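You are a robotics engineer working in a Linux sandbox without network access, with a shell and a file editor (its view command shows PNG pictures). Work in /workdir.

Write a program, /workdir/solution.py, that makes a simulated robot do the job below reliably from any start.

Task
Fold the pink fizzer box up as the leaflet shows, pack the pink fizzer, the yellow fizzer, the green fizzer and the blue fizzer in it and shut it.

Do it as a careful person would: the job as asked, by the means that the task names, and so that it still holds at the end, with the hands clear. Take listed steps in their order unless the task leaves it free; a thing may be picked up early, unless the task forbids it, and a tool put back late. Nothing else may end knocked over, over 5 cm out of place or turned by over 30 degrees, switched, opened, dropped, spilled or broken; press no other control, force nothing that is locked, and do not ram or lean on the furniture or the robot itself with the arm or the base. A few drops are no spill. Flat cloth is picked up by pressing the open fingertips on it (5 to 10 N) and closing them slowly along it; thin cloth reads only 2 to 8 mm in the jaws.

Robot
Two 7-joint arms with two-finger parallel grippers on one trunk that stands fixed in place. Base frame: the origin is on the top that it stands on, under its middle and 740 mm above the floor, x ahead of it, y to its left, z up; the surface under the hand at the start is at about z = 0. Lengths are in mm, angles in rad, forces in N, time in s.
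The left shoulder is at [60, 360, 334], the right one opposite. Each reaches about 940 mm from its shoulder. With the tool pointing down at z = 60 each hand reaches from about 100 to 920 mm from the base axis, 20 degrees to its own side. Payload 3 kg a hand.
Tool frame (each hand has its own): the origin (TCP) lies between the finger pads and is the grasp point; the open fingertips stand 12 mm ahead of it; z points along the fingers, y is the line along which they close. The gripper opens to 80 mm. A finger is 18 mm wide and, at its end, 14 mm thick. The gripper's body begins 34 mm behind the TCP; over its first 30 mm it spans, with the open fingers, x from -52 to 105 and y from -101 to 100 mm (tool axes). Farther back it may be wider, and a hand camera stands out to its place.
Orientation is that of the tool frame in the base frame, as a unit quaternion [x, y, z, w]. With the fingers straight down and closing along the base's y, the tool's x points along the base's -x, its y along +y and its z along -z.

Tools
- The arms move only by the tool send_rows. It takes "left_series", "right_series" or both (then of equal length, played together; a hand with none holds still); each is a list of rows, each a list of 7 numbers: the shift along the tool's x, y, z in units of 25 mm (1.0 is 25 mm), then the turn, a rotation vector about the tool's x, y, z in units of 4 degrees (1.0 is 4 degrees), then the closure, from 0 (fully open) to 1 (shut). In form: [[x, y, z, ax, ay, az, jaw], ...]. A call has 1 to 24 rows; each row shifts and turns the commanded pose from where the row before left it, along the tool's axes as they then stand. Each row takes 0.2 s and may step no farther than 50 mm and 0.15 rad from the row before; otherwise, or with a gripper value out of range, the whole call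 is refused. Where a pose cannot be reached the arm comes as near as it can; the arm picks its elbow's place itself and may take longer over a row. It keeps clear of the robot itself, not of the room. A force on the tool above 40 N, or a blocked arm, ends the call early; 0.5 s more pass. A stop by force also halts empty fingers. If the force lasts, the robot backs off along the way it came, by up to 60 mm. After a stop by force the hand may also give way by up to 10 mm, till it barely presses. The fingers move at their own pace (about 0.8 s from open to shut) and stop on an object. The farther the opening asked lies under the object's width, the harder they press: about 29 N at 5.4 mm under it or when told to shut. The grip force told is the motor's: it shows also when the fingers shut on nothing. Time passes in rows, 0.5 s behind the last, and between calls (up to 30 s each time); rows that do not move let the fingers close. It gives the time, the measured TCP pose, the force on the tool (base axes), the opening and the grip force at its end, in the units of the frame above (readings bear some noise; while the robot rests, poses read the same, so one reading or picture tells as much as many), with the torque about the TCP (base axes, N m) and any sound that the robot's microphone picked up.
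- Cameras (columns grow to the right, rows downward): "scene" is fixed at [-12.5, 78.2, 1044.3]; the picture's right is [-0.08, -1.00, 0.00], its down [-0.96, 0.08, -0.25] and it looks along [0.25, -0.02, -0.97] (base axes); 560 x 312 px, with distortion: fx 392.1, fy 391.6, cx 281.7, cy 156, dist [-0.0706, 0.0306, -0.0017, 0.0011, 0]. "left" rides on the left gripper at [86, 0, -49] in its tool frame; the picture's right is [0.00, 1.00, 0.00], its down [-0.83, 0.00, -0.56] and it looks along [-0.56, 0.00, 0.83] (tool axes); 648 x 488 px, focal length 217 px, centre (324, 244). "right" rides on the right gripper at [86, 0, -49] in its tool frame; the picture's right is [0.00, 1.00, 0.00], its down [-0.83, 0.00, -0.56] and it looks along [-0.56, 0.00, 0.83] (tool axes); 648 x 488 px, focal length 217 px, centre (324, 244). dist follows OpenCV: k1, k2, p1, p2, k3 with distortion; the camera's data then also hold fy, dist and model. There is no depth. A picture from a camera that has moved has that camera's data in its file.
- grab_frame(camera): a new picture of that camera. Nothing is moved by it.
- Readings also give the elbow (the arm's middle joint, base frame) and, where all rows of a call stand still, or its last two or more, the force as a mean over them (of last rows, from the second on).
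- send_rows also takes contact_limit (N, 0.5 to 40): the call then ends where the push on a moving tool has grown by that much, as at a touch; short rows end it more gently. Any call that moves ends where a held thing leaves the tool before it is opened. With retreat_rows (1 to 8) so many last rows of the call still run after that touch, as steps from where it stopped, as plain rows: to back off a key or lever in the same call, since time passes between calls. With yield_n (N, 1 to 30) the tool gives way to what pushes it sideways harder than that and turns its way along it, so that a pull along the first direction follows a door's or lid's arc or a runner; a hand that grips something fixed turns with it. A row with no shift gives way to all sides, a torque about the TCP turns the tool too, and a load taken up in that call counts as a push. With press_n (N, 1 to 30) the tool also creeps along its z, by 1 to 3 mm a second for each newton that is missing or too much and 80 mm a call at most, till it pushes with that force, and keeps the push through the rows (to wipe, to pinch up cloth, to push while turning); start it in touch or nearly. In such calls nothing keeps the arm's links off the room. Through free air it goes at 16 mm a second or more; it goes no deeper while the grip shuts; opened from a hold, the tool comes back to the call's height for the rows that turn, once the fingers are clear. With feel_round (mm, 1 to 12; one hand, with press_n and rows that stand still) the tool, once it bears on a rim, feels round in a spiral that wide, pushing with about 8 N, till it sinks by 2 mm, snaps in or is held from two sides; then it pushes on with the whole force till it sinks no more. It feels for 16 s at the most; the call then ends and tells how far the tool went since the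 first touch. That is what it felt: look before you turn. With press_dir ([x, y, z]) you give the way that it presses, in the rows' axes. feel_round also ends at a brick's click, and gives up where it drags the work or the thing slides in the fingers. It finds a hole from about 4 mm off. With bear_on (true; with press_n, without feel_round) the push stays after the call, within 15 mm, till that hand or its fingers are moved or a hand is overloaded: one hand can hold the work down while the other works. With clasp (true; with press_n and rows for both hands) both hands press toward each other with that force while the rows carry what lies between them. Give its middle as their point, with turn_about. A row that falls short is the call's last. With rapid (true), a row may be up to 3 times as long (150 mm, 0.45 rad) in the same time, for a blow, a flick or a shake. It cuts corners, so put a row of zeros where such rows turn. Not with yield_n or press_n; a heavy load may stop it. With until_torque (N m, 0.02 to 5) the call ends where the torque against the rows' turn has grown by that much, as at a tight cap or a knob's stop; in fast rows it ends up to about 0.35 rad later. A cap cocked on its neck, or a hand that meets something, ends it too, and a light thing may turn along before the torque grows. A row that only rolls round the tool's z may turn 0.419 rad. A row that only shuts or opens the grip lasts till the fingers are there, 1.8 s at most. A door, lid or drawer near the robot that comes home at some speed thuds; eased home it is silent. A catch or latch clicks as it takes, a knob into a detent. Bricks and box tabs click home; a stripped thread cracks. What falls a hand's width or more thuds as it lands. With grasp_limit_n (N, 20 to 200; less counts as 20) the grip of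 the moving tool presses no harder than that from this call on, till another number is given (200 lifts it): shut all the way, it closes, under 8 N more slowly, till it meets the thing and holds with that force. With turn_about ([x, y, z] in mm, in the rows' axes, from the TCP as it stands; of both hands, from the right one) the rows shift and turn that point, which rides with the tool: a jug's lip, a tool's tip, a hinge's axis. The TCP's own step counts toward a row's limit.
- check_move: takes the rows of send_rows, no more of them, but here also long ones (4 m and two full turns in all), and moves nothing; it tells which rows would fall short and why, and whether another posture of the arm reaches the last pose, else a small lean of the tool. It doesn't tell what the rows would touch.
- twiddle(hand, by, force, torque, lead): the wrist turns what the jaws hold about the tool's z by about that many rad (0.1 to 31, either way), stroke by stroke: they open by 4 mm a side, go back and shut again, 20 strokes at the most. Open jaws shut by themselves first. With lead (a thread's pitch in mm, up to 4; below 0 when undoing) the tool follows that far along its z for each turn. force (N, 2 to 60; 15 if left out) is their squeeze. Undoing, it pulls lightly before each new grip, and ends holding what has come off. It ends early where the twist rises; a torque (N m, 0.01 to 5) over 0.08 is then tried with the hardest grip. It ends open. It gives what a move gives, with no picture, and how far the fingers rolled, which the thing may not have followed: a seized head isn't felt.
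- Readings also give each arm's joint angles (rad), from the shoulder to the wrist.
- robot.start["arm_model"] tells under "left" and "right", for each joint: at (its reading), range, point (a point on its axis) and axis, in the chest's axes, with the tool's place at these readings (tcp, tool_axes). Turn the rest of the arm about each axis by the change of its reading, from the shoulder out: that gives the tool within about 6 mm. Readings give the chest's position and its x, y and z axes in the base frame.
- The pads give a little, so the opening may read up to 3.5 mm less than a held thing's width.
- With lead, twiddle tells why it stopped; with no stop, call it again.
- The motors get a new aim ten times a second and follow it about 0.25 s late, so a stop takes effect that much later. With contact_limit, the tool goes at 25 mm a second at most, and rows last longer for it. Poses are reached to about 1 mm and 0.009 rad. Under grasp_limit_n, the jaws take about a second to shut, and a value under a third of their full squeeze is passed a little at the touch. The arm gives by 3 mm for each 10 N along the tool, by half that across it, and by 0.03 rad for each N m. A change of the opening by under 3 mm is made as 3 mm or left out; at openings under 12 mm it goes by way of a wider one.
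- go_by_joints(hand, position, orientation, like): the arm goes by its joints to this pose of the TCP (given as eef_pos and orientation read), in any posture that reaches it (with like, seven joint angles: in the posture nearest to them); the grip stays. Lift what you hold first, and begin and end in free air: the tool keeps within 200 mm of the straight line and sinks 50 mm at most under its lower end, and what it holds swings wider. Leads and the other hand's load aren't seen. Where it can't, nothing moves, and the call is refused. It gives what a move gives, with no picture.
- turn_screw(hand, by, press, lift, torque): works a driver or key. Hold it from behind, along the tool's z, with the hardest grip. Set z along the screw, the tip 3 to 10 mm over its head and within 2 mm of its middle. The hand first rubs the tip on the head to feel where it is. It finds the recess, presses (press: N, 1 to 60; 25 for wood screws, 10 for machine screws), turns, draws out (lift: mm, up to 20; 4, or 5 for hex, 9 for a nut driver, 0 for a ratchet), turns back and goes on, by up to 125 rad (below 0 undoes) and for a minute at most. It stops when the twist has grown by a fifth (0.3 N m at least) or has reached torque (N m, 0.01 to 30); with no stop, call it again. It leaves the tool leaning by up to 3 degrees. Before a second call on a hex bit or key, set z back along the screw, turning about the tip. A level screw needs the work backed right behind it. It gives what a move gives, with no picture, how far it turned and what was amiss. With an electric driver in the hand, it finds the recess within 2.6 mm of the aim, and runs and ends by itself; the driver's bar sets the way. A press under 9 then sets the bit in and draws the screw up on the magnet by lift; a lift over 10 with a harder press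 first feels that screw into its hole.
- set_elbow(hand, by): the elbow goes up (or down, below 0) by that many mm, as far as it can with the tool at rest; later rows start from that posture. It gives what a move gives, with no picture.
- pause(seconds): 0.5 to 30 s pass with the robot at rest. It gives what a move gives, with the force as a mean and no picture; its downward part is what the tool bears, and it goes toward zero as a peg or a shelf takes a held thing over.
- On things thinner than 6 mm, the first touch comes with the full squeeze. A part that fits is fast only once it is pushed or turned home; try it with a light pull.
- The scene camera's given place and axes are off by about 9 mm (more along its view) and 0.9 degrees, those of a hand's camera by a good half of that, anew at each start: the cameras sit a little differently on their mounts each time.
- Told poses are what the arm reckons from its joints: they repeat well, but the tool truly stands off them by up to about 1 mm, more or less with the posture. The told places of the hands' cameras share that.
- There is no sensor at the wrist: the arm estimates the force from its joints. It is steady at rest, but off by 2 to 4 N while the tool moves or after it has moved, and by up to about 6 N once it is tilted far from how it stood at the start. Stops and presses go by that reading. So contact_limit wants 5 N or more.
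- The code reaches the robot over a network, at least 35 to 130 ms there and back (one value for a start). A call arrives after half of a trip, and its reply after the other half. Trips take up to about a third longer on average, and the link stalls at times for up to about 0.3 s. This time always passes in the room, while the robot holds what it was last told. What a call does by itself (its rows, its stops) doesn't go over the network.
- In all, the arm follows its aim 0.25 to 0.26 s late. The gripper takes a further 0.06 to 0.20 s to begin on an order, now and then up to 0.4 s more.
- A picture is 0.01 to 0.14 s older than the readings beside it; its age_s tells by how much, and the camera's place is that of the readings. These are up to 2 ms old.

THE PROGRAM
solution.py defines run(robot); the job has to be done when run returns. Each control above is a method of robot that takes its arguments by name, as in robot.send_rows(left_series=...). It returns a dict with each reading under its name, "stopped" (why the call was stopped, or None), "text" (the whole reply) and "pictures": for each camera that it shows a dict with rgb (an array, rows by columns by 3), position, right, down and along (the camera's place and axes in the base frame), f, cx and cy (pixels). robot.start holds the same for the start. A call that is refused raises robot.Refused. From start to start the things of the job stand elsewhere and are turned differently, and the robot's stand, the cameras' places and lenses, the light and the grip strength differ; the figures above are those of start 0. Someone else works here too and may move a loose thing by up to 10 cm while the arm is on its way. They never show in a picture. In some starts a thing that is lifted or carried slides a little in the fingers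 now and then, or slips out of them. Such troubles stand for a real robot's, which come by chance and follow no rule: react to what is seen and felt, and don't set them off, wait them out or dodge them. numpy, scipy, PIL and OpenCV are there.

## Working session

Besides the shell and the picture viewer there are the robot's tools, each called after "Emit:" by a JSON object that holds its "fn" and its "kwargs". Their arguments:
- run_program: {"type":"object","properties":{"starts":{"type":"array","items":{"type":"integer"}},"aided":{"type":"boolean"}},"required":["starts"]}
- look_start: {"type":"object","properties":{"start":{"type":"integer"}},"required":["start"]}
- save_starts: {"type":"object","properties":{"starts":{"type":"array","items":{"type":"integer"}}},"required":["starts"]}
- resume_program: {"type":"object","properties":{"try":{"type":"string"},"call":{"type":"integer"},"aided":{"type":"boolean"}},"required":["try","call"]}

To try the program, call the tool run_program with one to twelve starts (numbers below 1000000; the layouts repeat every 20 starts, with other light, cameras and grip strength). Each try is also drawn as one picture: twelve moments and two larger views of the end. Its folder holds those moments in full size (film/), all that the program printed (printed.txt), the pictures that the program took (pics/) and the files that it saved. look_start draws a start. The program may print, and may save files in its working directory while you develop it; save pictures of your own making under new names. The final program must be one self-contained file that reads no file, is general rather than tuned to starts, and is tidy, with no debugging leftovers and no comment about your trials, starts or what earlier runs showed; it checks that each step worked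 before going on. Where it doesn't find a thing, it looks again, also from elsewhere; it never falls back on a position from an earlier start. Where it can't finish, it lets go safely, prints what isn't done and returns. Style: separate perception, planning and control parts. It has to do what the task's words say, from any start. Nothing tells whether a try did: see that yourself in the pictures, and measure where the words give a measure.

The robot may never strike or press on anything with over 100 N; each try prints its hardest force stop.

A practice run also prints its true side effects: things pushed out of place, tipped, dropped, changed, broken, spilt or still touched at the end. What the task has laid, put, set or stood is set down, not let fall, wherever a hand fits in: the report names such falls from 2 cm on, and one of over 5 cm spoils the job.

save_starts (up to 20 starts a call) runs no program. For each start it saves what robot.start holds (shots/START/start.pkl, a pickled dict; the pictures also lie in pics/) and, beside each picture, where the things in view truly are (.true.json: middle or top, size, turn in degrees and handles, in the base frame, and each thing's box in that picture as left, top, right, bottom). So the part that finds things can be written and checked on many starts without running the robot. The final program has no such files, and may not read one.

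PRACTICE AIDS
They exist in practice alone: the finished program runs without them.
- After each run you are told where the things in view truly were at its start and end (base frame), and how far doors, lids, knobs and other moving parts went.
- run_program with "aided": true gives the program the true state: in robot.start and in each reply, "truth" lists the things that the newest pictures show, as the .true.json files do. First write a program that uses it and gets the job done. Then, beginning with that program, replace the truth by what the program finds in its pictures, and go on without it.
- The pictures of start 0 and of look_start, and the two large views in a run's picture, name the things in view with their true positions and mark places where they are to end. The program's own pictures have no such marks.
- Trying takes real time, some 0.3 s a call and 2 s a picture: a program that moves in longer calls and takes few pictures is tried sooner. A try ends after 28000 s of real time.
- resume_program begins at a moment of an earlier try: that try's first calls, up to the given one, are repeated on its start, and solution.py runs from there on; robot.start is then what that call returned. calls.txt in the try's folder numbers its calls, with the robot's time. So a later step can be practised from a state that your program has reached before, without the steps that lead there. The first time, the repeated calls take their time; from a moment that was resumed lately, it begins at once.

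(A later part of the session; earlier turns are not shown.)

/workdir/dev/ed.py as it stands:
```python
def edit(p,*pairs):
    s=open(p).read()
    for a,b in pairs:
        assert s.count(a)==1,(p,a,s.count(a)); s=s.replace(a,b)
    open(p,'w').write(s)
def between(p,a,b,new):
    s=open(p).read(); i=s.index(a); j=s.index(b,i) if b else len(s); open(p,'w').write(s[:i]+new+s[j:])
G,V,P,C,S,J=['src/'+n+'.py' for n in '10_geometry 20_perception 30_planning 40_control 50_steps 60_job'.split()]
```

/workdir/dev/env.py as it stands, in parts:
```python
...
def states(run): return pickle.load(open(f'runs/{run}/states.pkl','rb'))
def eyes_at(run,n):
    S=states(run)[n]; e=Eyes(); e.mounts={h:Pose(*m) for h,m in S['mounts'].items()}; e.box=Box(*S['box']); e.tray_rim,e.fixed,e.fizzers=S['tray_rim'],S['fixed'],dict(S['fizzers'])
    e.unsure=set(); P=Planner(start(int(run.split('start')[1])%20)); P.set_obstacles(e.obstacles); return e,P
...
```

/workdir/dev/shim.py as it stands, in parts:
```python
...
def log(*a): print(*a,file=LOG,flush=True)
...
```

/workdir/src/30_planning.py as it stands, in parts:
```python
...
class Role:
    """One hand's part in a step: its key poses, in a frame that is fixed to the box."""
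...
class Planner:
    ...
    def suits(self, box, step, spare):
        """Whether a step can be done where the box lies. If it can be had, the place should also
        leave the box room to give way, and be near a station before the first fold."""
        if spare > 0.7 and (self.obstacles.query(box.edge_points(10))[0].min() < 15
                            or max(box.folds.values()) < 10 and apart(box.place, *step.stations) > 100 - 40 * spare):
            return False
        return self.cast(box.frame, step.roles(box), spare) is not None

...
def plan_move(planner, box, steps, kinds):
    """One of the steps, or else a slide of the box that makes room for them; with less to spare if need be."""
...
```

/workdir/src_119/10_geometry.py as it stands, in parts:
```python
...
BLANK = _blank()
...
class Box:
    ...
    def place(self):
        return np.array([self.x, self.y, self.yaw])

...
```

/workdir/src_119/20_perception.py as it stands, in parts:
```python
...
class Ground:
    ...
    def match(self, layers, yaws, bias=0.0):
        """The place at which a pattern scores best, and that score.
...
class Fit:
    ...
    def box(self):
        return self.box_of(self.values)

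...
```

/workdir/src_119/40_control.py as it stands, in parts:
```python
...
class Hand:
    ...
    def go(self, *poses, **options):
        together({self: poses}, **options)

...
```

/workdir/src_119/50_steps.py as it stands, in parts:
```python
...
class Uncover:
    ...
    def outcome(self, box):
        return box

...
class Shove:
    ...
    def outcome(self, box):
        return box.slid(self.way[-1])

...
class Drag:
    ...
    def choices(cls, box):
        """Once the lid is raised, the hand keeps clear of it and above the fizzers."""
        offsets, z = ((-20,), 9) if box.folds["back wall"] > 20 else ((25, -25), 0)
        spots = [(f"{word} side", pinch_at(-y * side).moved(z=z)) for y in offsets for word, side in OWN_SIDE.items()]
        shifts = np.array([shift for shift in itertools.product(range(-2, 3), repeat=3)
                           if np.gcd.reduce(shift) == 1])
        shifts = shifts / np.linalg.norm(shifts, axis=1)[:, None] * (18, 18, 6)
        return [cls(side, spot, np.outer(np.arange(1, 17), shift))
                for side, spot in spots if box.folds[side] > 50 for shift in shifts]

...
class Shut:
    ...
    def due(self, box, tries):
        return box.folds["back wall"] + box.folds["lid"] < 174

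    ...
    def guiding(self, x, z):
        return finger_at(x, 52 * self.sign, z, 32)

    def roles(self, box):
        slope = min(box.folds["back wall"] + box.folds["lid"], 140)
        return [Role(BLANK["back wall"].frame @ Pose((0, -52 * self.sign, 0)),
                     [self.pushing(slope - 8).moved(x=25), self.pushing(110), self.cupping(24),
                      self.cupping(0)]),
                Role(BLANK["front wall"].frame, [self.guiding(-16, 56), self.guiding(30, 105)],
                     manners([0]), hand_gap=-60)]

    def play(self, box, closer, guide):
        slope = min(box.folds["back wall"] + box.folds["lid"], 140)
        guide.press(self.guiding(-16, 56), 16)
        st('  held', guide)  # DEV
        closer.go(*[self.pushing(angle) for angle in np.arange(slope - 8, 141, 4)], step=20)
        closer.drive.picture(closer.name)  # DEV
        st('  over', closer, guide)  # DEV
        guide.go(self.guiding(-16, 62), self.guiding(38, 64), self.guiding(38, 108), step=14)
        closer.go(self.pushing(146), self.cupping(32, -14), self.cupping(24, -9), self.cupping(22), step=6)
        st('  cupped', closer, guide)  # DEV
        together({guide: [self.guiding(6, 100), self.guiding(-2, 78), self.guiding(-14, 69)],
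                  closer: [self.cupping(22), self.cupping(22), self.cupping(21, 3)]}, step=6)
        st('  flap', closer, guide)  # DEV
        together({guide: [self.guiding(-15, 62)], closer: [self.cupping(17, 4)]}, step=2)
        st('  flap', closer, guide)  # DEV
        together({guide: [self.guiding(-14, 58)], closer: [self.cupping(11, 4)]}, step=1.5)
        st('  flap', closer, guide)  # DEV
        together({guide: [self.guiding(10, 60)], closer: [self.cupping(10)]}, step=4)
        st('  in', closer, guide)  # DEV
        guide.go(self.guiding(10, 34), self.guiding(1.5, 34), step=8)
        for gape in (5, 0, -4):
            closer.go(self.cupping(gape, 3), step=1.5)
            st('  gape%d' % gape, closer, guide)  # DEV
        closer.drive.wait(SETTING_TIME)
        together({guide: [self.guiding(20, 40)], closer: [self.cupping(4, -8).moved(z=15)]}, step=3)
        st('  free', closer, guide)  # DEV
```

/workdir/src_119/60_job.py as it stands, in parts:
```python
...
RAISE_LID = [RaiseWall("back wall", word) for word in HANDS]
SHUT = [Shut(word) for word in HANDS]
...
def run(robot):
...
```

```bash
cd /workdir && python3 - <<'E'
exec(open('dev/ed.py').read())
edit(S,("""Once the lid is raised, the hand keeps clear of it and above the fizzers.\"\"\"
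""","""Once the lid is raised, the hand keeps clear of it and above the fizzers.\"\"\"
        if box.lid_slope > 110:
            return []
"""),
("""return box.folds["back wall"] + box.folds["lid"] < 174""","""return box.lid_slope < 174"""),
("""        slope = min(box.folds["back wall"] + box.folds["lid"], 140)
        return [""","""        slope = min(box.lid_slope, 140)
        return ["""),
("""        slope = min(box.folds["back wall"] + box.folds["lid"], 140)
        guide.press""","""        slope = min(box.lid_slope, 140)
        guide.press"""),
("""                Role(BLANK["front wall"].frame, [self.guiding(-16, 56), self.guiding(30, 105)],
""","""                Role(BLANK["front wall"].frame, [self.guiding(-16, 56), self.guiding(30, 105), self.guiding(10, 34)],
"""),
("""guide.go(self.guiding(-16, 62), self.guiding(38, 64), self.guiding(38, 108), step=14)""",
 """guide.go(*[self.guiding(-16, 62)] * 2, self.guiding(38, 64), self.guiding(38, 108), step=14)"""))
E
grep -n "def curl" -B3 -A6 src/10_geometry.py
```

```text
321-        return np.array([self.x, self.y, self.yaw])
322-
323-    @property
324:    def curl(self):
325-        """How far the strip beyond the front wall is bent on the whole."""
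326-        return self.folds["wall top"] + 0.86 * self.folds["inner wall"]
327-
328-    def placed(self, place):
329-        return Box(*place, self.folds)
330-
```

```bash
cd /workdir && python3 - <<'E'
exec(open('dev/ed.py').read())
edit(G,("""        return self.folds["wall top"] + 0.86 * self.folds["inner wall"]
""","""        return self.folds["wall top"] + 0.86 * self.folds["inner wall"]

    @property
    def lid_slope(self):
        \"\"\"From 0, flat on the table, to 180, shut.\"\"\"
        return self.folds["back wall"] + self.folds["lid"]
"""))
E
cat > dev/t.py <<'E'
import env
from env import *
import time
env.log=lambda *a:None
from multiprocessing import Pool
def one(run):
    L=open(f'runs/{run}/log.txt').read().split('\n'); out=[run,int(run.split('start')[1])%20]
    ST=states(run); last=None; firsts={}; prev=None
    for l in L:
        m=re.match(r'seen n=(\d+)',l)
        if m: last=int(m[1])
        if l.startswith('=='):
            if 'dragging' in l or 'shoving' in l:
                prev=prev or last; continue
            for key in ('raising the back','shutting'):
                if key in l: firsts.setdefault(key,prev or last)
            prev=None
    for key,steps in (('raising the back',RAISE_LID),('shutting',SHUT)):
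        if key not in firsts: continue
        k=min(k for k in ST if k>=firsts[key]); e,P=eyes_at(run,k); box=e.box; t=time.time(); n=0
        try:
            for n in range(8):
                s=plan_move(P,box,steps,(Drag,Shove))
                if s in steps: break
                box=s.outcome(box)
            lv=[sp for sp in (1.4,0.8,0,-0.7) if P.suits(box,s,sp)]
            out.append('%s n=%d at %s lv %s %.0fs'%(key,n,box.place.round(),lv[:1],time.time()-t))
        except Trouble as x: out.append(key+' FAIL')
    return out
runs=[os.path.basename(d) for d in sorted(glob.glob('runs/119_*')+glob.glob('runs/115_*')+glob.glob('runs/114_*')) if os.path.exists(d+'/states.pkl')]
with Pool(2) as p:
    for o in p.imap(one,runs): print(*o,flush=True)
E
time python3 dev/t.py
```

```text
114_start100 0 raising the back n=1 at [ 331. -126.  539.] lv [1.4] 1s shutting n=1 at [315. -88. 553.] lv [1.4] 1s
114_start101 1 raising the back n=1 at [ 315. -117.  542.] lv [1.4] 1s shutting n=1 at [309. -86. 561.] lv [1.4] 1s
114_start104 4 raising the back n=1 at [ 346. -108.  181.] lv [1.4] 1s shutting n=0 at [328. -74. 191.] lv [0.8] 0s
114_start105 5
114_start106 6 raising the back n=1 at [ 316. -112.  179.] lv [1.4] 1s shutting n=1 at [304. -99. 192.] lv [1.4] 1s
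114_start110 10 raising the back n=1 at [ 341. -128.  182.] lv [1.4] 1s shutting n=0 at [336. -80. 190.] lv [1.4] 0s
114_start111 11 raising the back n=1 at [ 342. -141.  181.] lv [1.4] 1s shutting n=0 at [342. -93. 189.] lv [1.4] 0s
114_start113 13 raising the back n=1 at [ 342. -127.  182.] lv [1.4] 1s
114_start115 15 raising the back n=1 at [ 338. -127.  182.] lv [1.4] 1s shutting n=0 at [ 425. -207.  209.] lv [1.4] 0s
114_start117 17 raising the back n=1 at [ 314. -131.  181.] lv [1.4] 1s shutting n=0 at [329. -83. 197.] lv [1.4] 0s
114_start118 18 raising the back n=1 at [ 357. -115.  175.] lv [1.4] 1s shutting n=1 at [312. -89. 195.] lv [1.4] 1s
114_start119 19 raising the back n=1 at [345. -92. 175.] lv [1.4] 1s shutting n=1 at [311. -89. 196.] lv [1.4] 1s
115_start122 2 raising the back n=1 at [ 345. -127.  180.] lv [1.4] 1s shutting n=1 at [ 309. -100.  199.] lv [1.4] 1s
115_start123 3 raising the back n=1 at [ 332. -134.  182.] lv [1.4] 1s shutting n=1 at [ 311. -100.  189.] lv [1.4] 1s
115_start125 5 raising the back n=1 at [ 335. -133.  177.] lv [1.4] 1s shutting n=1 at [322. -86. 198.] lv [1.4] 1s
115_start127 7 raising the back n=1 at [ 344. -131.  176.] lv [1.4] 1s shutting n=0 at [325. -82. 192.] lv [0.8] 0s
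115_start128 8 raising the back n=1 at [ 338. -131.  182.] lv [1.4] 1s shutting n=1 at [ 315. -107.  196.] lv [1.4] 1s
115_start129 9 raising the back n=1 at [ 332. -108.  189.] lv [1.4] 1s shutting n=1 at [314. -88. 195.] lv [1.4] 1s
115_start132 12 raising the back n=1 at [ 327. -128.  185.] lv [1.4] 1s shutting n=1 at [305. -89. 192.] lv [1.4] 1s
115_start133 13 raising the back n=1 at [ 345. -117.  180.] lv [1.4] 1s shutting n=0 at [346. -72. 189.] lv [0.8] 0s
115_start134 14 raising the back n=1 at [ 339. -130.  182.] lv [1.4] 1s shutting n=1 at [291. -90. 198.] lv [1.4] 1s
115_start135 15 raising the back n=1 at [ 335. -116.  191.] lv [1.4] 1s shutting n=1 at [ 362. -286.  196.] lv [1.4] 1s
115_start136 16 raising the back n=1 at [ 334. -116.  182.] lv [1.4] 1s shutting n=0 at [333. -68. 190.] lv [1.4] 0s
115_start138 18 raising the back n=1 at [ 342. -121.  183.] lv [1.4] 1s shutting n=1 at [304. -93. 195.] lv [1.4] 1s
119_start122 2 raising the back n=1 at [ 337. -130.  183.] lv [1.4] 1s shutting n=0 at [325. -64. 191.] lv [1.4] 0s
119_start133 13 raising the back n=1 at [ 329. -113.  189.] lv [1.4] 1s shutting n=1 at [ 317. -100.  194.] lv [1.4] 1s
119_start141 1 raising the back n=1 at [ 346. -130.  536.] lv [1.4] 1s shutting n=1 at [326. -95. 558.] lv [1.4] 1s
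119_start142 2 raising the back n=1 at [ 342. -115.  180.] lv [1.4] 1s shutting n=1 at [308. -87. 191.] lv [1.4] 1s
119_start143 3 raising the back n=1 at [ 343. -128.  189.] lv [1.4] 1s shutting n=0 at [333. -81. 196.] lv [1.4] 0s
119_start145 5 raising the back n=1 at [ 307. -121.  183.] lv [1.4] 1s shutting n=1 at [316. -89. 198.] lv [1.4] 1s
119_start147 7 raising the back n=1 at [ 307. -111.  178.] lv [0.8] 5s shutting n=1 at [308. -85. 193.] lv [1.4] 1s
119_start148 8 raising the back n=1 at [ 335. -125.  188.] lv [1.4] 1s shutting n=1 at [ 308. -108.  196.] lv [1.4] 1s
119_start149 9 raising the back n=1 at [ 325. -133.  186.] lv [1.4] 1s shutting n=1 at [305. -90. 199.] lv [1.4] 1s
119_start152 12 raising the back n=1 at [ 332. -133.  185.] lv [1.4] 1s shutting n=0 at [322. -70. 196.] lv [1.4] 0s
119_start154 14 raising the back n=1 at [ 331. -116.  184.] lv [1.4] 1s shutting n=1 at [305. -89. 199.] lv [1.4] 1s
119_start85 5 raising the back n=1 at [ 341. -109.  176.] lv [0.8] 4s shutting n=1 at [307. -93. 191.] lv [1.4] 1s
real	0m37.087s
user	1m7.010s
sys	0m0.963s
```

```bash
cd /workdir && sh dev/fin && cp solution.py w/final_b.py && cp -r src src_120 && python3 -c "import solution" && grep -n "DEV\|log(\|st(\|TRUTH\|open(" solution.py | head
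```

```text
2238 lines; longest 118 []
unused ['run']
 local 1468 roles {'box'}
 local 1473 play {'box'}
 local 1520 roles {'box'}
 local 1524 play {'box'}
 local 1561 roles {'box'}
 local 1565 play {'box'}
 local 1756 due {'tries'}
 local 1766 roles {'box'}
 local 1771 play {'box'}
 local 1814 due {'tries'}
 local 1998 due {'tries'}
undefined {'trouble', 'refusal', 'halt'}
240:                  + [list(itertools.product(range(-120, 81, 10), (-23, 0, 23), (88, 105)))]
603:    def cost(self, values):
631:    return sorted(fits, key=lambda fit: fit.cost(fit.values))
638:              and fit.cost(fit.values) < 2 * fits[0].cost(fits[0].values)]
646:    best = min(fits, key=lambda fit: fit.cost(fit.values))
659:        confirmed += list(edge[(outline > 0) & patch.known])
684:        top, cell = np.log(light * (0.2 + likeness)), grid[1, 0, 0] - grid[0, 0, 0]
741:    return np.vstack([heaps, list(itertools.product([far], range(-700, 800, 25), range(0, 600, 25)))])
954:    def cast(self, frame, roles, spare=0):
989:        return self.cast(box.frame, step.roles(box), spare) is not None
```

Emit:
{"fn": "run_program", "kwargs": {"starts": [160,161,162,163,164,165,167,168,169,172,173,174]}}

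```text
start 160: the program ran to its end; ended at 1255 s after 648 calls; force stops 0; side effects: none; picture: runs/120_start160/film.png
truly, at the start (base frame, mm): pink fizzer box middle [265.0, -109.0, 2.0], turned 48.0 degrees; pink fizzer middle [311.0, 288.0, 13.0], turned 170.0 degrees; pink fizzer box inside top [264.0, -108.0, 3.0], turned 48.0 degrees; yellow fizzer middle [236.0, 302.0, 13.0], turned 170.0 degrees; green fizzer middle [298.0, 214.0, 13.0], turned 170.0 degrees; blue fizzer middle [223.0, 227.0, 13.0], turned 170.0 degrees; fizzer box leaflet middle [563.0, 171.0, 133.0], turned -86.0 degrees; pink fizzer box right front ear middle [407.0, -98.0, 2.0], turned to -0.0 degrees (shut 90.0, open 0.0); pink fizzer box right side middle [334.0, -32.0, 2.0], turned to 0.0 degrees (shut 90.0, open 0.0); pink fizzer box right back ear middle [263.0, 31.0, 2.0], turned to 0.0 degrees (shut 90.0, open 0.0)
truly, at the end (base frame, mm): pink fizzer box inside top [325.0, -92.0, 3.0], turned -161.0 degrees; pink fizzer box back wall middle [349.0, -161.0, 23.0], turned to 88.4 degrees (shut 90.0, open 0.0); pink fizzer box lid middle [326.0, -96.0, 42.0], turned to 93.8 degrees (shut 90.0, open 0.0); pink fizzer box wall top middle [301.0, -23.0, 45.0], turned to 87.4 degrees (shut 90.0, open 0.0); fizzer box leaflet middle [563.0, 171.0, 133.0], turned -86.0 degrees; pink fizzer box left lid wing middle [397.0, -69.0, 26.0], turned to 93.1 degrees (shut 90.0, open 0.0); pink fizzer box left side middle [401.0, -63.0, 23.0], turned to 89.4 degrees (shut 90.0, open 0.0); pink fizzer box front wall middle [300.0, -20.0, 23.0], turned to 89.3 degrees (shut 90.0, open 0.0); pink fizzer box inner wall middle [302.0, -27.0, 24.0], turned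 to 91.6 degrees (shut 90.0, open 0.0); pink fizzer box lid flap middle [303.0, -30.0, 22.0], turned to 86.1 degrees (shut 90.0, open 0.0); pink fizzer box right lid wing middle [252.0, -119.0, 26.0], turned to 87.5 degrees (shut 90.0, open 0.0); fizzer tray middle [268.0, 253.0, 6.0], turned 169.0 degrees; pink fizzer box right side middle [247.0, -117.0, 23.0], turned to 89.6 degrees (shut 90.0, open 0.0); purple t-shirt middle [574.0, -417.0, 29.0], its own corners (two of the hem, then the upper outer ends) [[544.0, -432.0, 7.0], [570.0, -439.0, 1.0], [634.0, -508.0, 1.0], [549.0, -322.0, 2.0]], the middle of its top edge [620.0, -405.0, 2.0], 22% lying open
truly, parts that move: pink fizzer box right front ear turns from 90 (shut) to 0 (open) degrees: -0 at the start, -1.5 to 143.9 on the way, 89.5 at the end; pink fizzer box right side turns from 90 (shut) to 0 (open) degrees: 0 at the start, -0.1 to 135.5 on the way, 89.6 at the end; pink fizzer box right back ear turns from 90 (shut) to 0 (open) degrees: 0 at the start, -1.5 to 149.7 on the way, 89.4 at the end; pink fizzer box inner wall turns from 90 (shut) to 0 (open) degrees: 0 at the start, 0 to 111 on the way, 91.6 at the end; pink fizzer box wall top turns from 90 (shut) to 0 (open) degrees: -0 at the start, -0 to 98.1 on the way, 87.4 at the end; pink fizzer box front wall turns from 90 (shut) to 0 (open) degrees: -0 at the start, -0.1 to 90.8 on the way, 89.3 at the end; pink fizzer box left front ear turns from 90 (shut) to 0 (open) degrees: -0 at the start, -7.6 to 148.9 on the way, 89.5 at the end; pink fizzer box left side turns from 90 (shut) to 0 (open) degrees: 0 at the start, 0 to 139.9 on the way, 89.4 at the end
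The box is folded, packed and shut.

start 161: the program ran to its end; ended at 1488 s after 757 calls; force stops 0; side effects: none; picture: runs/120_start161/film.png
truly, at the start (base frame, mm): pink fizzer box middle [313.0, -117.0, 2.0], turned 25.0 degrees; pink fizzer middle [204.0, 296.0, 13.0], turned -60.0 degrees; yellow fizzer middle [242.0, 231.0, 13.0], turned -60.0 degrees; green fizzer middle [269.0, 335.0, 13.0], turned -60.0 degrees; blue fizzer middle [308.0, 269.0, 13.0], turned -60.0 degrees; fizzer box leaflet middle [572.0, 153.0, 133.0], turned -87.0 degrees; pink fizzer box right side middle [407.0, -73.0, 2.0], turned to 0.0 degrees (shut 90.0, open 0.0); pink fizzer box right lid wing middle [316.0, 94.0, 2.0], turned to 0.0 degrees (shut 90.0, open 0.0); pink fizzer box right front ear middle [448.0, -161.0, 2.0], turned to -0.0 degrees (shut 90.0, open 0.0); fizzer tray middle [256.0, 283.0, 6.0], turned -60.0 degrees; pink fizzer box back wall middle [272.0, -31.0, 2.0], turned to -0.0 degrees (shut 90.0, open 0.0); pink fizzer box lid middle [233.0, 51.0, 2.0], turned to 0.0 degrees (shut 90.0, open 0.0)
truly, at the end (base frame, mm): pink fizzer box inside top [316.0, -94.0, 3.0], turned -161.0 degrees; pink fizzer box back wall middle [340.0, -164.0, 23.0], turned to 87.1 degrees (shut 90.0, open 0.0); pink fizzer box lid middle [318.0, -99.0, 43.0], turned to 93.9 degrees (shut 90.0, open 0.0); pink fizzer box wall top middle [293.0, -25.0, 45.0], turned to 89.9 degrees (shut 90.0, open 0.0); pink fizzer box left lid wing middle [391.0, -72.0, 27.0], turned to 88.6 degrees (shut 90.0, open 0.0); fizzer box leaflet middle [572.0, 153.0, 133.0], turned -87.0 degrees; pink fizzer box left side middle [393.0, -66.0,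 23.0], turned to 89.4 degrees (shut 90.0, open 0.0); pink fizzer box front wall middle [292.0, -22.0, 23.0], turned to 89.3 degrees (shut 90.0, open 0.0); pink fizzer box inner wall middle [294.0, -29.0, 23.0], turned to 89.2 degrees (shut 90.0, open 0.0); pink fizzer box lid flap middle [296.0, -33.0, 25.0], turned to 85.6 degrees (shut 90.0, open 0.0); pink fizzer box right side middle [239.0, -119.0, 23.0], turned to 89.6 degrees (shut 90.0, open 0.0); fizzer tray middle [256.0, 283.0, 6.0], turned -60.0 degrees; purple t-shirt middle [575.0, -421.0, 30.0], its own corners (two of the hem, then the upper outer ends) [[544.0, -433.0, 8.0], [570.0, -440.0, 1.0], [634.0, -508.0, 1.0], [549.0, -322.0, 2.0]], the middle of its top edge [620.0, -405.0, 2.0], 22% lying open
truly, parts that move: pink fizzer box right side turns from 90 (shut) to 0 (open) degrees: 0 at the start, -0.2 to 133.9 on the way, 89.6 at the end; pink fizzer box right lid wing turns from 90 (shut) to 0 (open) degrees: 0 at the start, 0 to 150.2 on the way, 89.2 at the end; pink fizzer box right front ear turns from 90 (shut) to 0 (open) degrees: -0 at the start, -0.1 to 143 on the way, 89.5 at the end; pink fizzer box back wall turns from 90 (shut) to 0 (open) degrees: -0 at the start, -1.5 to 90.6 on the way, 87.1 at the end; pink fizzer box lid turns from 90 (shut) to 0 (open) degrees: 0 at the start, -0.1 to 93.9 on the way, 93.9 at the end; pink fizzer box inner wall turns from 90 (shut) to 0 (open) degrees: 0 at the start, 0 to 110.1 on the way, 89.2 at the end; pink fizzer box wall top turns from 90 (shut) to 0 (open) degrees: -0 at the start, -0.1 to 98.4 on the way, 89.9 at the end; pink fizzer box front wall turns from 90 (shut) to 0 (open) degrees: -0 at the start, -0.1 to 90.8 on the way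, 89.3 at the end
While folding the left lid wing up: the left lid wing slipped off the pad
While folding the left lid wing up: the left lid wing slipped off the pad
While folding the left lid wing up: the left lid wing slipped off the pad
The box is folded, packed and shut.

start 162: the program ran to its end; ended at 1943 s after 976 calls; force stops 0; side effects: none; picture: runs/120_start162/film.png
truly, at the start (base frame, mm): pink fizzer box middle [314.0, -41.0, 2.0], turned -126.0 degrees; pink fizzer middle [286.0, 306.0, 13.0], turned 44.0 degrees; yellow fizzer middle [340.0, 359.0, 13.0], turned 44.0 degrees; green fizzer middle [233.0, 361.0, 13.0], turned 44.0 degrees; blue fizzer middle [288.0, 414.0, 13.0], turned 44.0 degrees; fizzer box leaflet middle [592.0, 205.0, 133.0], turned -92.0 degrees; pink fizzer box left back ear middle [451.0, -14.0, 2.0], turned to 0.0 degrees (shut 90.0, open 0.0); pink fizzer box left lid wing middle [521.0, -77.0, 2.0], turned to 0.0 degrees (shut 90.0, open 0.0); pink fizzer box left side middle [375.0, 42.0, 2.0], turned to 0.0 degrees (shut 90.0, open 0.0); pink fizzer box back wall middle [391.0, -97.0, 2.0], turned to -0.0 degrees (shut 90.0, open 0.0); pink fizzer box lid middle [464.0, -151.0, 2.0], turned to 0.0 degrees (shut 90.0, open 0.0); pink fizzer box left front ear middle [296.0, 100.0, 2.0], turned to -0.0 degrees (shut 90.0, open 0.0); pink fizzer box lid flap middle [534.0, -202.0, 2.0], turned to 0.0 degrees (shut 90.0, open 0.0)
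truly, at the end (base frame, mm): pink fizzer box inside top [333.0, -84.0, 3.0], turned -168.0 degrees; pink fizzer box back wall middle [349.0, -156.0, 23.0], turned to 87.1 degrees (shut 90.0, open 0.0); pink fizzer box wall top middle [318.0, -13.0, 45.0], turned to 84.9 degrees (shut 90.0, open 0.0); pink fizzer box lid middle [335.0, -89.0, 44.0], turned to 93.6 degrees (shut 90.0, open 0.0); pink fizzer box left lid wing middle [410.0, -70.0, 27.0], turned to 87.5 degrees (shut 90.0, open 0.0); pink fizzer box front wall middle [317.0, -10.0, 23.0], turned to 89.3 degrees (shut 90.0, open 0.0); pink fizzer box inner wall middle [318.0, -17.0, 24.0], turned to 94.1 degrees (shut 90.0, open 0.0); pink fizzer box lid flap middle [319.0, -21.0, 26.0], turned to 85.9 degrees (shut 90.0, open 0.0); pink fizzer box left side middle [413.0, -65.0, 23.0], turned to 89.7 degrees (shut 90.0, open 0.0); pink fizzer box right side middle [253.0, -100.0, 23.0], turned to 89.5 degrees (shut 90.0, open 0.0); fizzer box leaflet middle [592.0, 205.0, 133.0], turned -92.0 degrees; purple t-shirt middle [625.0, -370.0, 30.0], its own corners (two of the hem, then the upper outer ends) [[594.0, -383.0, 8.0], [620.0, -390.0, 1.0], [684.0, -458.0, 1.0], [599.0, -272.0, 2.0]], the middle of its top edge [670.0, -355.0, 2.0], 22% lying open; fizzer tray middle [287.0, 365.0, 6.0], turned 44.0 degrees
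truly, parts that move: pink fizzer box left back ear turns from 90 (shut) to 0 (open) degrees: 0 at the start, -10.8 to 143.9 on the way, 89.3 at the end; pink fizzer box left lid wing turns from 90 (shut) to 0 (open) degrees: 0 at the start, -0.8 to 143.9 on the way, 87.5 at the end; pink fizzer box left side turns from 90 (shut) to 0 (open) degrees: 0 at the start, 0 to 141.2 on the way, 89.7 at the end; pink fizzer box back wall turns from 90 (shut) to 0 (open) degrees: -0 at the start, -1.5 to 90.6 on the way, 87.1 at the end; pink fizzer box lid turns from 90 (shut) to 0 (open) degrees: 0 at the start, -0.1 to 93.6 on the way, 93.6 at the end; pink fizzer box left front ear turns from 90 (shut) to 0 (open) degrees: -0 at the start, -10.5 to 145.4 on the way, 89.5 at the end; pink fizzer box lid flap turns from 90 (shut) to 0 (open) degrees: 0 at the start, 0 to 120.2 on the way, 85.9 at the end; pink fizzer box right lid wing turns from 90 (shut) to 0 (open) degrees: 0 at the start, -0.8 to 149.9 on the way, 88.8 at the end
While folding the left lid wing up: the left lid wing slipped off the pad
While folding the left lid wing up: the left lid wing slipped off the pad
While folding the left lid wing up: the left lid wing slipped off the pad
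While folding the right lid wing up: the right lid wing slipped off the pad
While folding the left lid wing up: the left lid wing slipped off the pad
While folding the left lid wing up: the left lid wing slipped off the pad
While folding the right lid wing up: the right lid wing slipped off the pad
While packing the pink fizzer: stopped in row 6 (right hand): the held thing left the tool; the commanded pose is now the measured one
The box is folded, packed and shut.

start 163: the program ran to its end; ended at 1201 s after 625 calls; force stops 0; side effects: none; picture: runs/120_start163/film.png
truly, at the start (base frame, mm): pink fizzer box middle [323.0, -66.0, 2.0], turned -164.0 degrees; pink fizzer middle [316.0, 192.0, 13.0], turned 63.0 degrees; pink fizzer box inside top [323.0, -68.0, 3.0], turned -164.0 degrees; yellow fizzer middle [350.0, 259.0, 13.0], turned 63.0 degrees; green fizzer middle [248.0, 226.0, 13.0], turned 63.0 degrees; blue fizzer middle [283.0, 294.0, 13.0], turned 63.0 degrees; fizzer box leaflet middle [591.0, 219.0, 133.0], turned -86.0 degrees; pink fizzer box left side middle [422.0, -38.0, 2.0], turned to 0.0 degrees (shut 90.0, open 0.0); pink fizzer box left front ear middle [394.0, 56.0, 2.0], turned to -0.0 degrees (shut 90.0, open 0.0); pink fizzer box left back ear middle [448.0, -129.0, 2.0], turned to 0.0 degrees (shut 90.0, open 0.0); pink fizzer box front wall middle [296.0, 25.0, 2.0], turned to -0.0 degrees (shut 90.0, open 0.0); pink fizzer box wall top middle [289.0, 49.0, 2.0], turned to -0.0 degrees (shut 90.0, open 0.0); pink fizzer box inner wall middle [282.0, 73.0, 2.0], turned to 0.0 degrees (shut 90.0, open 0.0); pink fizzer box back wall middle [349.0, -158.0, 2.0], turned to -0.0 degrees (shut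 90.0, open 0.0); pink fizzer box left lid wing middle [465.0, -222.0, 2.0], turned to 0.0 degrees (shut 90.0, open 0.0); fizzer tray middle [299.0, 243.0, 6.0], turned 63.0 degrees
truly, at the end (base frame, mm): pink fizzer box inside top [332.0, -75.0, 3.0], turned -170.0 degrees; pink fizzer box wall top middle [319.0, -3.0, 45.0], turned to 86.6 degrees (shut 90.0, open 0.0); pink fizzer box back wall middle [344.0, -146.0, 23.0], turned to 90.0 degrees (shut 90.0, open 0.0); pink fizzer box lid middle [332.0, -78.0, 41.0], turned to 92.7 degrees (shut 90.0, open 0.0); pink fizzer box front wall middle [318.0, 0.0, 23.0], turned to 89.3 degrees (shut 90.0, open 0.0); pink fizzer box inner wall middle [320.0, -7.0, 24.0], turned to 92.5 degrees (shut 90.0, open 0.0); pink fizzer box left side middle [412.0, -59.0, 23.0], turned to 89.8 degrees (shut 90.0, open 0.0); fizzer tray middle [299.0, 243.0, 6.0], turned 63.0 degrees; fizzer box leaflet middle [591.0, 219.0, 133.0], turned -86.0 degrees; pink fizzer box right side middle [251.0, -87.0, 23.0], turned to 89.4 degrees (shut 90.0, open 0.0); purple t-shirt middle [625.0, -371.0, 30.0], its own corners (two of the hem, then the upper outer ends) [[594.0, -383.0, 8.0], [620.0, -390.0, 1.0], [684.0, -458.0, 1.0], [599.0, -272.0, 2.0]], the middle of its top edge [670.0, -355.0, 2.0], 21% lying open
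truly, parts that move: pink fizzer box left side turns from 90 (shut) to 0 (open) degrees: 0 at the start, -0.1 to 140.9 on the way, 89.8 at the end; pink fizzer box left front ear turns from 90 (shut) to 0 (open) degrees: -0 at the start, -9.7 to 149.2 on the way, 89.5 at the end; pink fizzer box left back ear turns from 90 (shut) to 0 (open) degrees: 0 at the start, -10.1 to 150.3 on the way, 89.5 at the end; pink fizzer box front wall turns from 90 (shut) to 0 (open) degrees: -0 at the start, -0.1 to 91.1 on the way, 89.3 at the end; pink fizzer box wall top turns from 90 (shut) to 0 (open) degrees: -0 at the start, -0 to 98.2 on the way, 86.6 at the end; pink fizzer box inner wall turns from 90 (shut) to 0 (open) degrees: 0 at the start, 0 to 110.8 on the way, 92.5 at the end; pink fizzer box back wall turns from 90 (shut) to 0 (open) degrees: -0 at the start, -1.2 to 90.6 on the way, 90 at the end; pink fizzer box left lid wing turns from 90 (shut) to 0 (open) degrees: 0 at the start, -0.8 to 155.3 on the way, 92.3 at the end
The box is folded, packed and shut.

start 164: the program ran to its end; ended at 1211 s after 649 calls; force stops 0; side effects: none; picture: runs/120_start164/film.png
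truly, at the start (base frame, mm): pink fizzer box middle [332.0, -112.0, 2.0], turned 158.0 degrees; pink fizzer middle [304.0, 299.0, 13.0], turned -144.0 degrees; pink fizzer box inside top [331.0, -113.0, 3.0], turned 158.0 degrees; yellow fizzer middle [242.0, 255.0, 13.0], turned -144.0 degrees; green fizzer middle [348.0, 237.0, 13.0], turned -144.0 degrees; blue fizzer middle [286.0, 193.0, 13.0], turned -144.0 degrees; pink fizzer box left front ear middle [464.0, -60.0, 2.0], turned to -0.0 degrees (shut 90.0, open 0.0); pink fizzer box left side middle [427.0, -151.0, 2.0], turned to 0.0 degrees (shut 90.0, open 0.0); pink fizzer box inner wall middle [387.0, 23.0, 2.0], turned to 0.0 degrees (shut 90.0, open 0.0); pink fizzer box wall top middle [378.0, 0.0, 2.0], turned to -0.0 degrees (shut 90.0, open 0.0); pink fizzer box front wall middle [368.0, -23.0, 2.0], turned to -0.0 degrees (shut 90.0, open 0.0); fizzer box leaflet middle [571.0, 227.0, 133.0], turned -84.0 degrees; fizzer tray middle [295.0, 246.0, 6.0], turned -144.0 degrees; pink fizzer box left back ear middle [391.0, -239.0, 2.0], turned to 0.0 degrees (shut 90.0, open 0.0); pink fizzer box right front ear middle [274.0, 18.0, 2.0], turned to -0.0 degrees (shut 90.0, open 0.0); pink fizzer box back wall middle [296.0, -200.0, 2.0], turned to -0.0 degrees (shut 90.0, open 0.0)
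truly, at the end (base frame, mm): pink fizzer box middle [329.0, -85.0, 2.0], turned -168.0 degrees; pink fizzer box inside top [329.0, -86.0, 3.0], turned -168.0 degrees; pink fizzer box back wall middle [344.0, -157.0, 23.0], turned to 90.0 degrees (shut 90.0, open 0.0); pink fizzer box wall top middle [315.0, -15.0, 45.0], turned to 80.2 degrees (shut 90.0, open 0.0); pink fizzer box lid middle [330.0, -90.0, 41.0], turned to 92.7 degrees (shut 90.0, open 0.0); pink fizzer box left lid wing middle [405.0, -72.0, 25.0], turned to 91.3 degrees (shut 90.0, open 0.0); pink fizzer box front wall middle [314.0, -12.0, 23.0], turned to 89.4 degrees (shut 90.0, open 0.0); pink fizzer box inner wall middle [316.0, -19.0, 25.0], turned to 98.8 degrees (shut 90.0, open 0.0); pink fizzer box left side middle [409.0, -68.0, 23.0], turned to 89.4 degrees (shut 90.0, open 0.0); fizzer tray middle [295.0, 247.0, 6.0], turned -144.0 degrees; fizzer box leaflet middle [571.0, 227.0, 133.0], turned -84.0 degrees; pink fizzer box right lid wing middle [254.0, -103.0, 25.0], turned to 87.5 degrees (shut 90.0, open 0.0); pink fizzer box right side middle [249.0, -101.0, 23.0], turned to 89.5 degrees (shut 90.0, open 0.0); purple t-shirt middle [624.0, -367.0, 29.0], its own corners (two of the hem, then the upper outer ends) [[594.0, -383.0, 7.0], [620.0, -389.0, 1.0], [684.0, -458.0, 1.0], [599.0, -272.0, 2.0]], the middle of its top edge [670.0, -355.0, 2.0], 22% lying open
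truly, parts that move: pink fizzer box left front ear turns from 90 (shut) to 0 (open) degrees: -0 at the start, -8.5 to 141.6 on the way, 89.5 at the end; pink fizzer box left side turns from 90 (shut) to 0 (open) degrees: 0 at the start, 0 to 140.3 on the way, 89.4 at the end; pink fizzer box inner wall turns from 90 (shut) to 0 (open) degrees: 0 at the start, 0 to 108.6 on the way, 98.8 at the end; pink fizzer box wall top turns from 90 (shut) to 0 (open) degrees: -0 at the start, -0 to 86.7 on the way, 80.2 at the end; pink fizzer box front wall turns from 90 (shut) to 0 (open) degrees: -0 at the start, -0.1 to 91.5 on the way, 89.4 at the end; pink fizzer box left back ear turns from 90 (shut) to 0 (open) degrees: 0 at the start, -8.8 to 145.1 on the way, 89.5 at the end; pink fizzer box right front ear turns from 90 (shut) to 0 (open) degrees: -0 at the start, -0 to 145.9 on the way, 89.9 at the end; pink fizzer box back wall turns from 90 (shut) to 0 (open) degrees: -0 at the start, -1.9 to 90.6 on the way, 90 at the end
While rolling the front wall over: the tabs did not click home
The box is folded, packed and shut.

start 165: the program ran to its end; ended at 1258 s after 670 calls; force stops 0; side effects: none; picture: runs/120_start165/film.png
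truly, at the start (base frame, mm): pink fizzer box middle [275.0, -85.0, 2.0], turned -117.0 degrees; pink fizzer middle [184.0, 283.0, 13.0], turned -51.0 degrees; pink fizzer box inside top [277.0, -86.0, 3.0], turned -117.0 degrees; yellow fizzer middle [233.0, 225.0, 13.0], turned -51.0 degrees; green fizzer middle [243.0, 332.0, 13.0], turned -51.0 degrees; blue fizzer middle [291.0, 273.0, 13.0], turned -51.0 degrees; fizzer box leaflet middle [570.0, 179.0, 133.0], turned -92.0 degrees; pink fizzer box left lid wing middle [486.0, -87.0, 2.0], turned to 0.0 degrees (shut 90.0, open 0.0); pink fizzer box left back ear middle [407.0, -36.0, 2.0], turned to 0.0 degrees (shut 90.0, open 0.0); pink fizzer box left side middle [322.0, 7.0, 2.0], turned to 0.0 degrees (shut 90.0, open 0.0); pink fizzer box lid middle [441.0, -169.0, 2.0], turned to 0.0 degrees (shut 90.0, open 0.0); pink fizzer box lid flap middle [518.0, -208.0, 2.0], turned to 0.0 degrees (shut 90.0, open 0.0); pink fizzer box back wall middle [361.0, -128.0, 2.0], turned to -0.0 degrees (shut 90.0, open 0.0); pink fizzer box left front ear middle [235.0, 51.0, 2.0], turned to -0.0 degrees (shut 90.0, open 0.0); fizzer tray middle [238.0, 278.0, 6.0], turned -51.0 degrees; pink fizzer box right lid wing middle [401.0, -253.0, 2.0], turned to 0.0 degrees (shut 90.0, open 0.0)
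truly, at the end (base frame, mm): pink fizzer box inside top [303.0, -95.0, 3.0], turned -168.0 degrees; pink fizzer box back wall middle [319.0, -166.0, 23.0], turned to 89.9 degrees (shut 90.0, open 0.0); pink fizzer box lid middle [304.0, -99.0, 41.0], turned to 92.9 degrees (shut 90.0, open 0.0); pink fizzer box wall top middle [288.0, -24.0, 45.0], turned to 87.8 degrees (shut 90.0, open 0.0); pink fizzer box left lid wing middle [378.0, -81.0, 25.0], turned to 91.5 degrees (shut 90.0, open 0.0); pink fizzer box left side middle [382.0, -76.0, 23.0], turned to 89.7 degrees (shut 90.0, open 0.0); fizzer box leaflet middle [570.0, 179.0, 133.0], turned -92.0 degrees; pink fizzer box front wall middle [287.0, -21.0, 23.0], turned to 89.3 degrees (shut 90.0, open 0.0); pink fizzer box inner wall middle [288.0, -28.0, 24.0], turned to 91.3 degrees (shut 90.0, open 0.0); pink fizzer box right side middle [223.0, -111.0, 23.0], turned to 89.4 degrees (shut 90.0, open 0.0); fizzer tray middle [238.0, 278.0, 6.0], turned -51.0 degrees; purple t-shirt middle [575.0, -422.0, 29.0], its own corners (two of the hem, then the upper outer ends) [[544.0, -433.0, 8.0], [570.0, -440.0, 1.0], [634.0, -508.0, 1.0], [549.0, -322.0, 2.0]], the middle of its top edge [620.0, -405.0, 2.0], 21% lying open
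truly, parts that move: pink fizzer box left lid wing turns from 90 (shut) to 0 (open) degrees: 0 at the start, 0 to 154.2 on the way, 91.5 at the end; pink fizzer box left back ear turns from 90 (shut) to 0 (open) degrees: 0 at the start, -7.7 to 152.7 on the way, 90 at the end; pink fizzer box left side turns from 90 (shut) to 0 (open) degrees: 0 at the start, -0.1 to 139.8 on the way, 89.7 at the end; pink fizzer box lid turns from 90 (shut) to 0 (open) degrees: 0 at the start, -1.2 to 92.9 on the way, 92.9 at the end; pink fizzer box lid flap turns from 90 (shut) to 0 (open) degrees: 0 at the start, 0 to 118.1 on the way, 87.3 at the end; pink fizzer box back wall turns from 90 (shut) to 0 (open) degrees: -0 at the start, -1.9 to 90.6 on the way, 89.9 at the end; pink fizzer box left front ear turns from 90 (shut) to 0 (open) degrees: -0 at the start, -7.4 to 142.5 on the way, 89.5 at the end; pink fizzer box right lid wing turns from 90 (shut) to 0 (open) degrees: 0 at the start, -0.1 to 143.5 on the way, 87 at the end
The box is folded, packed and shut.

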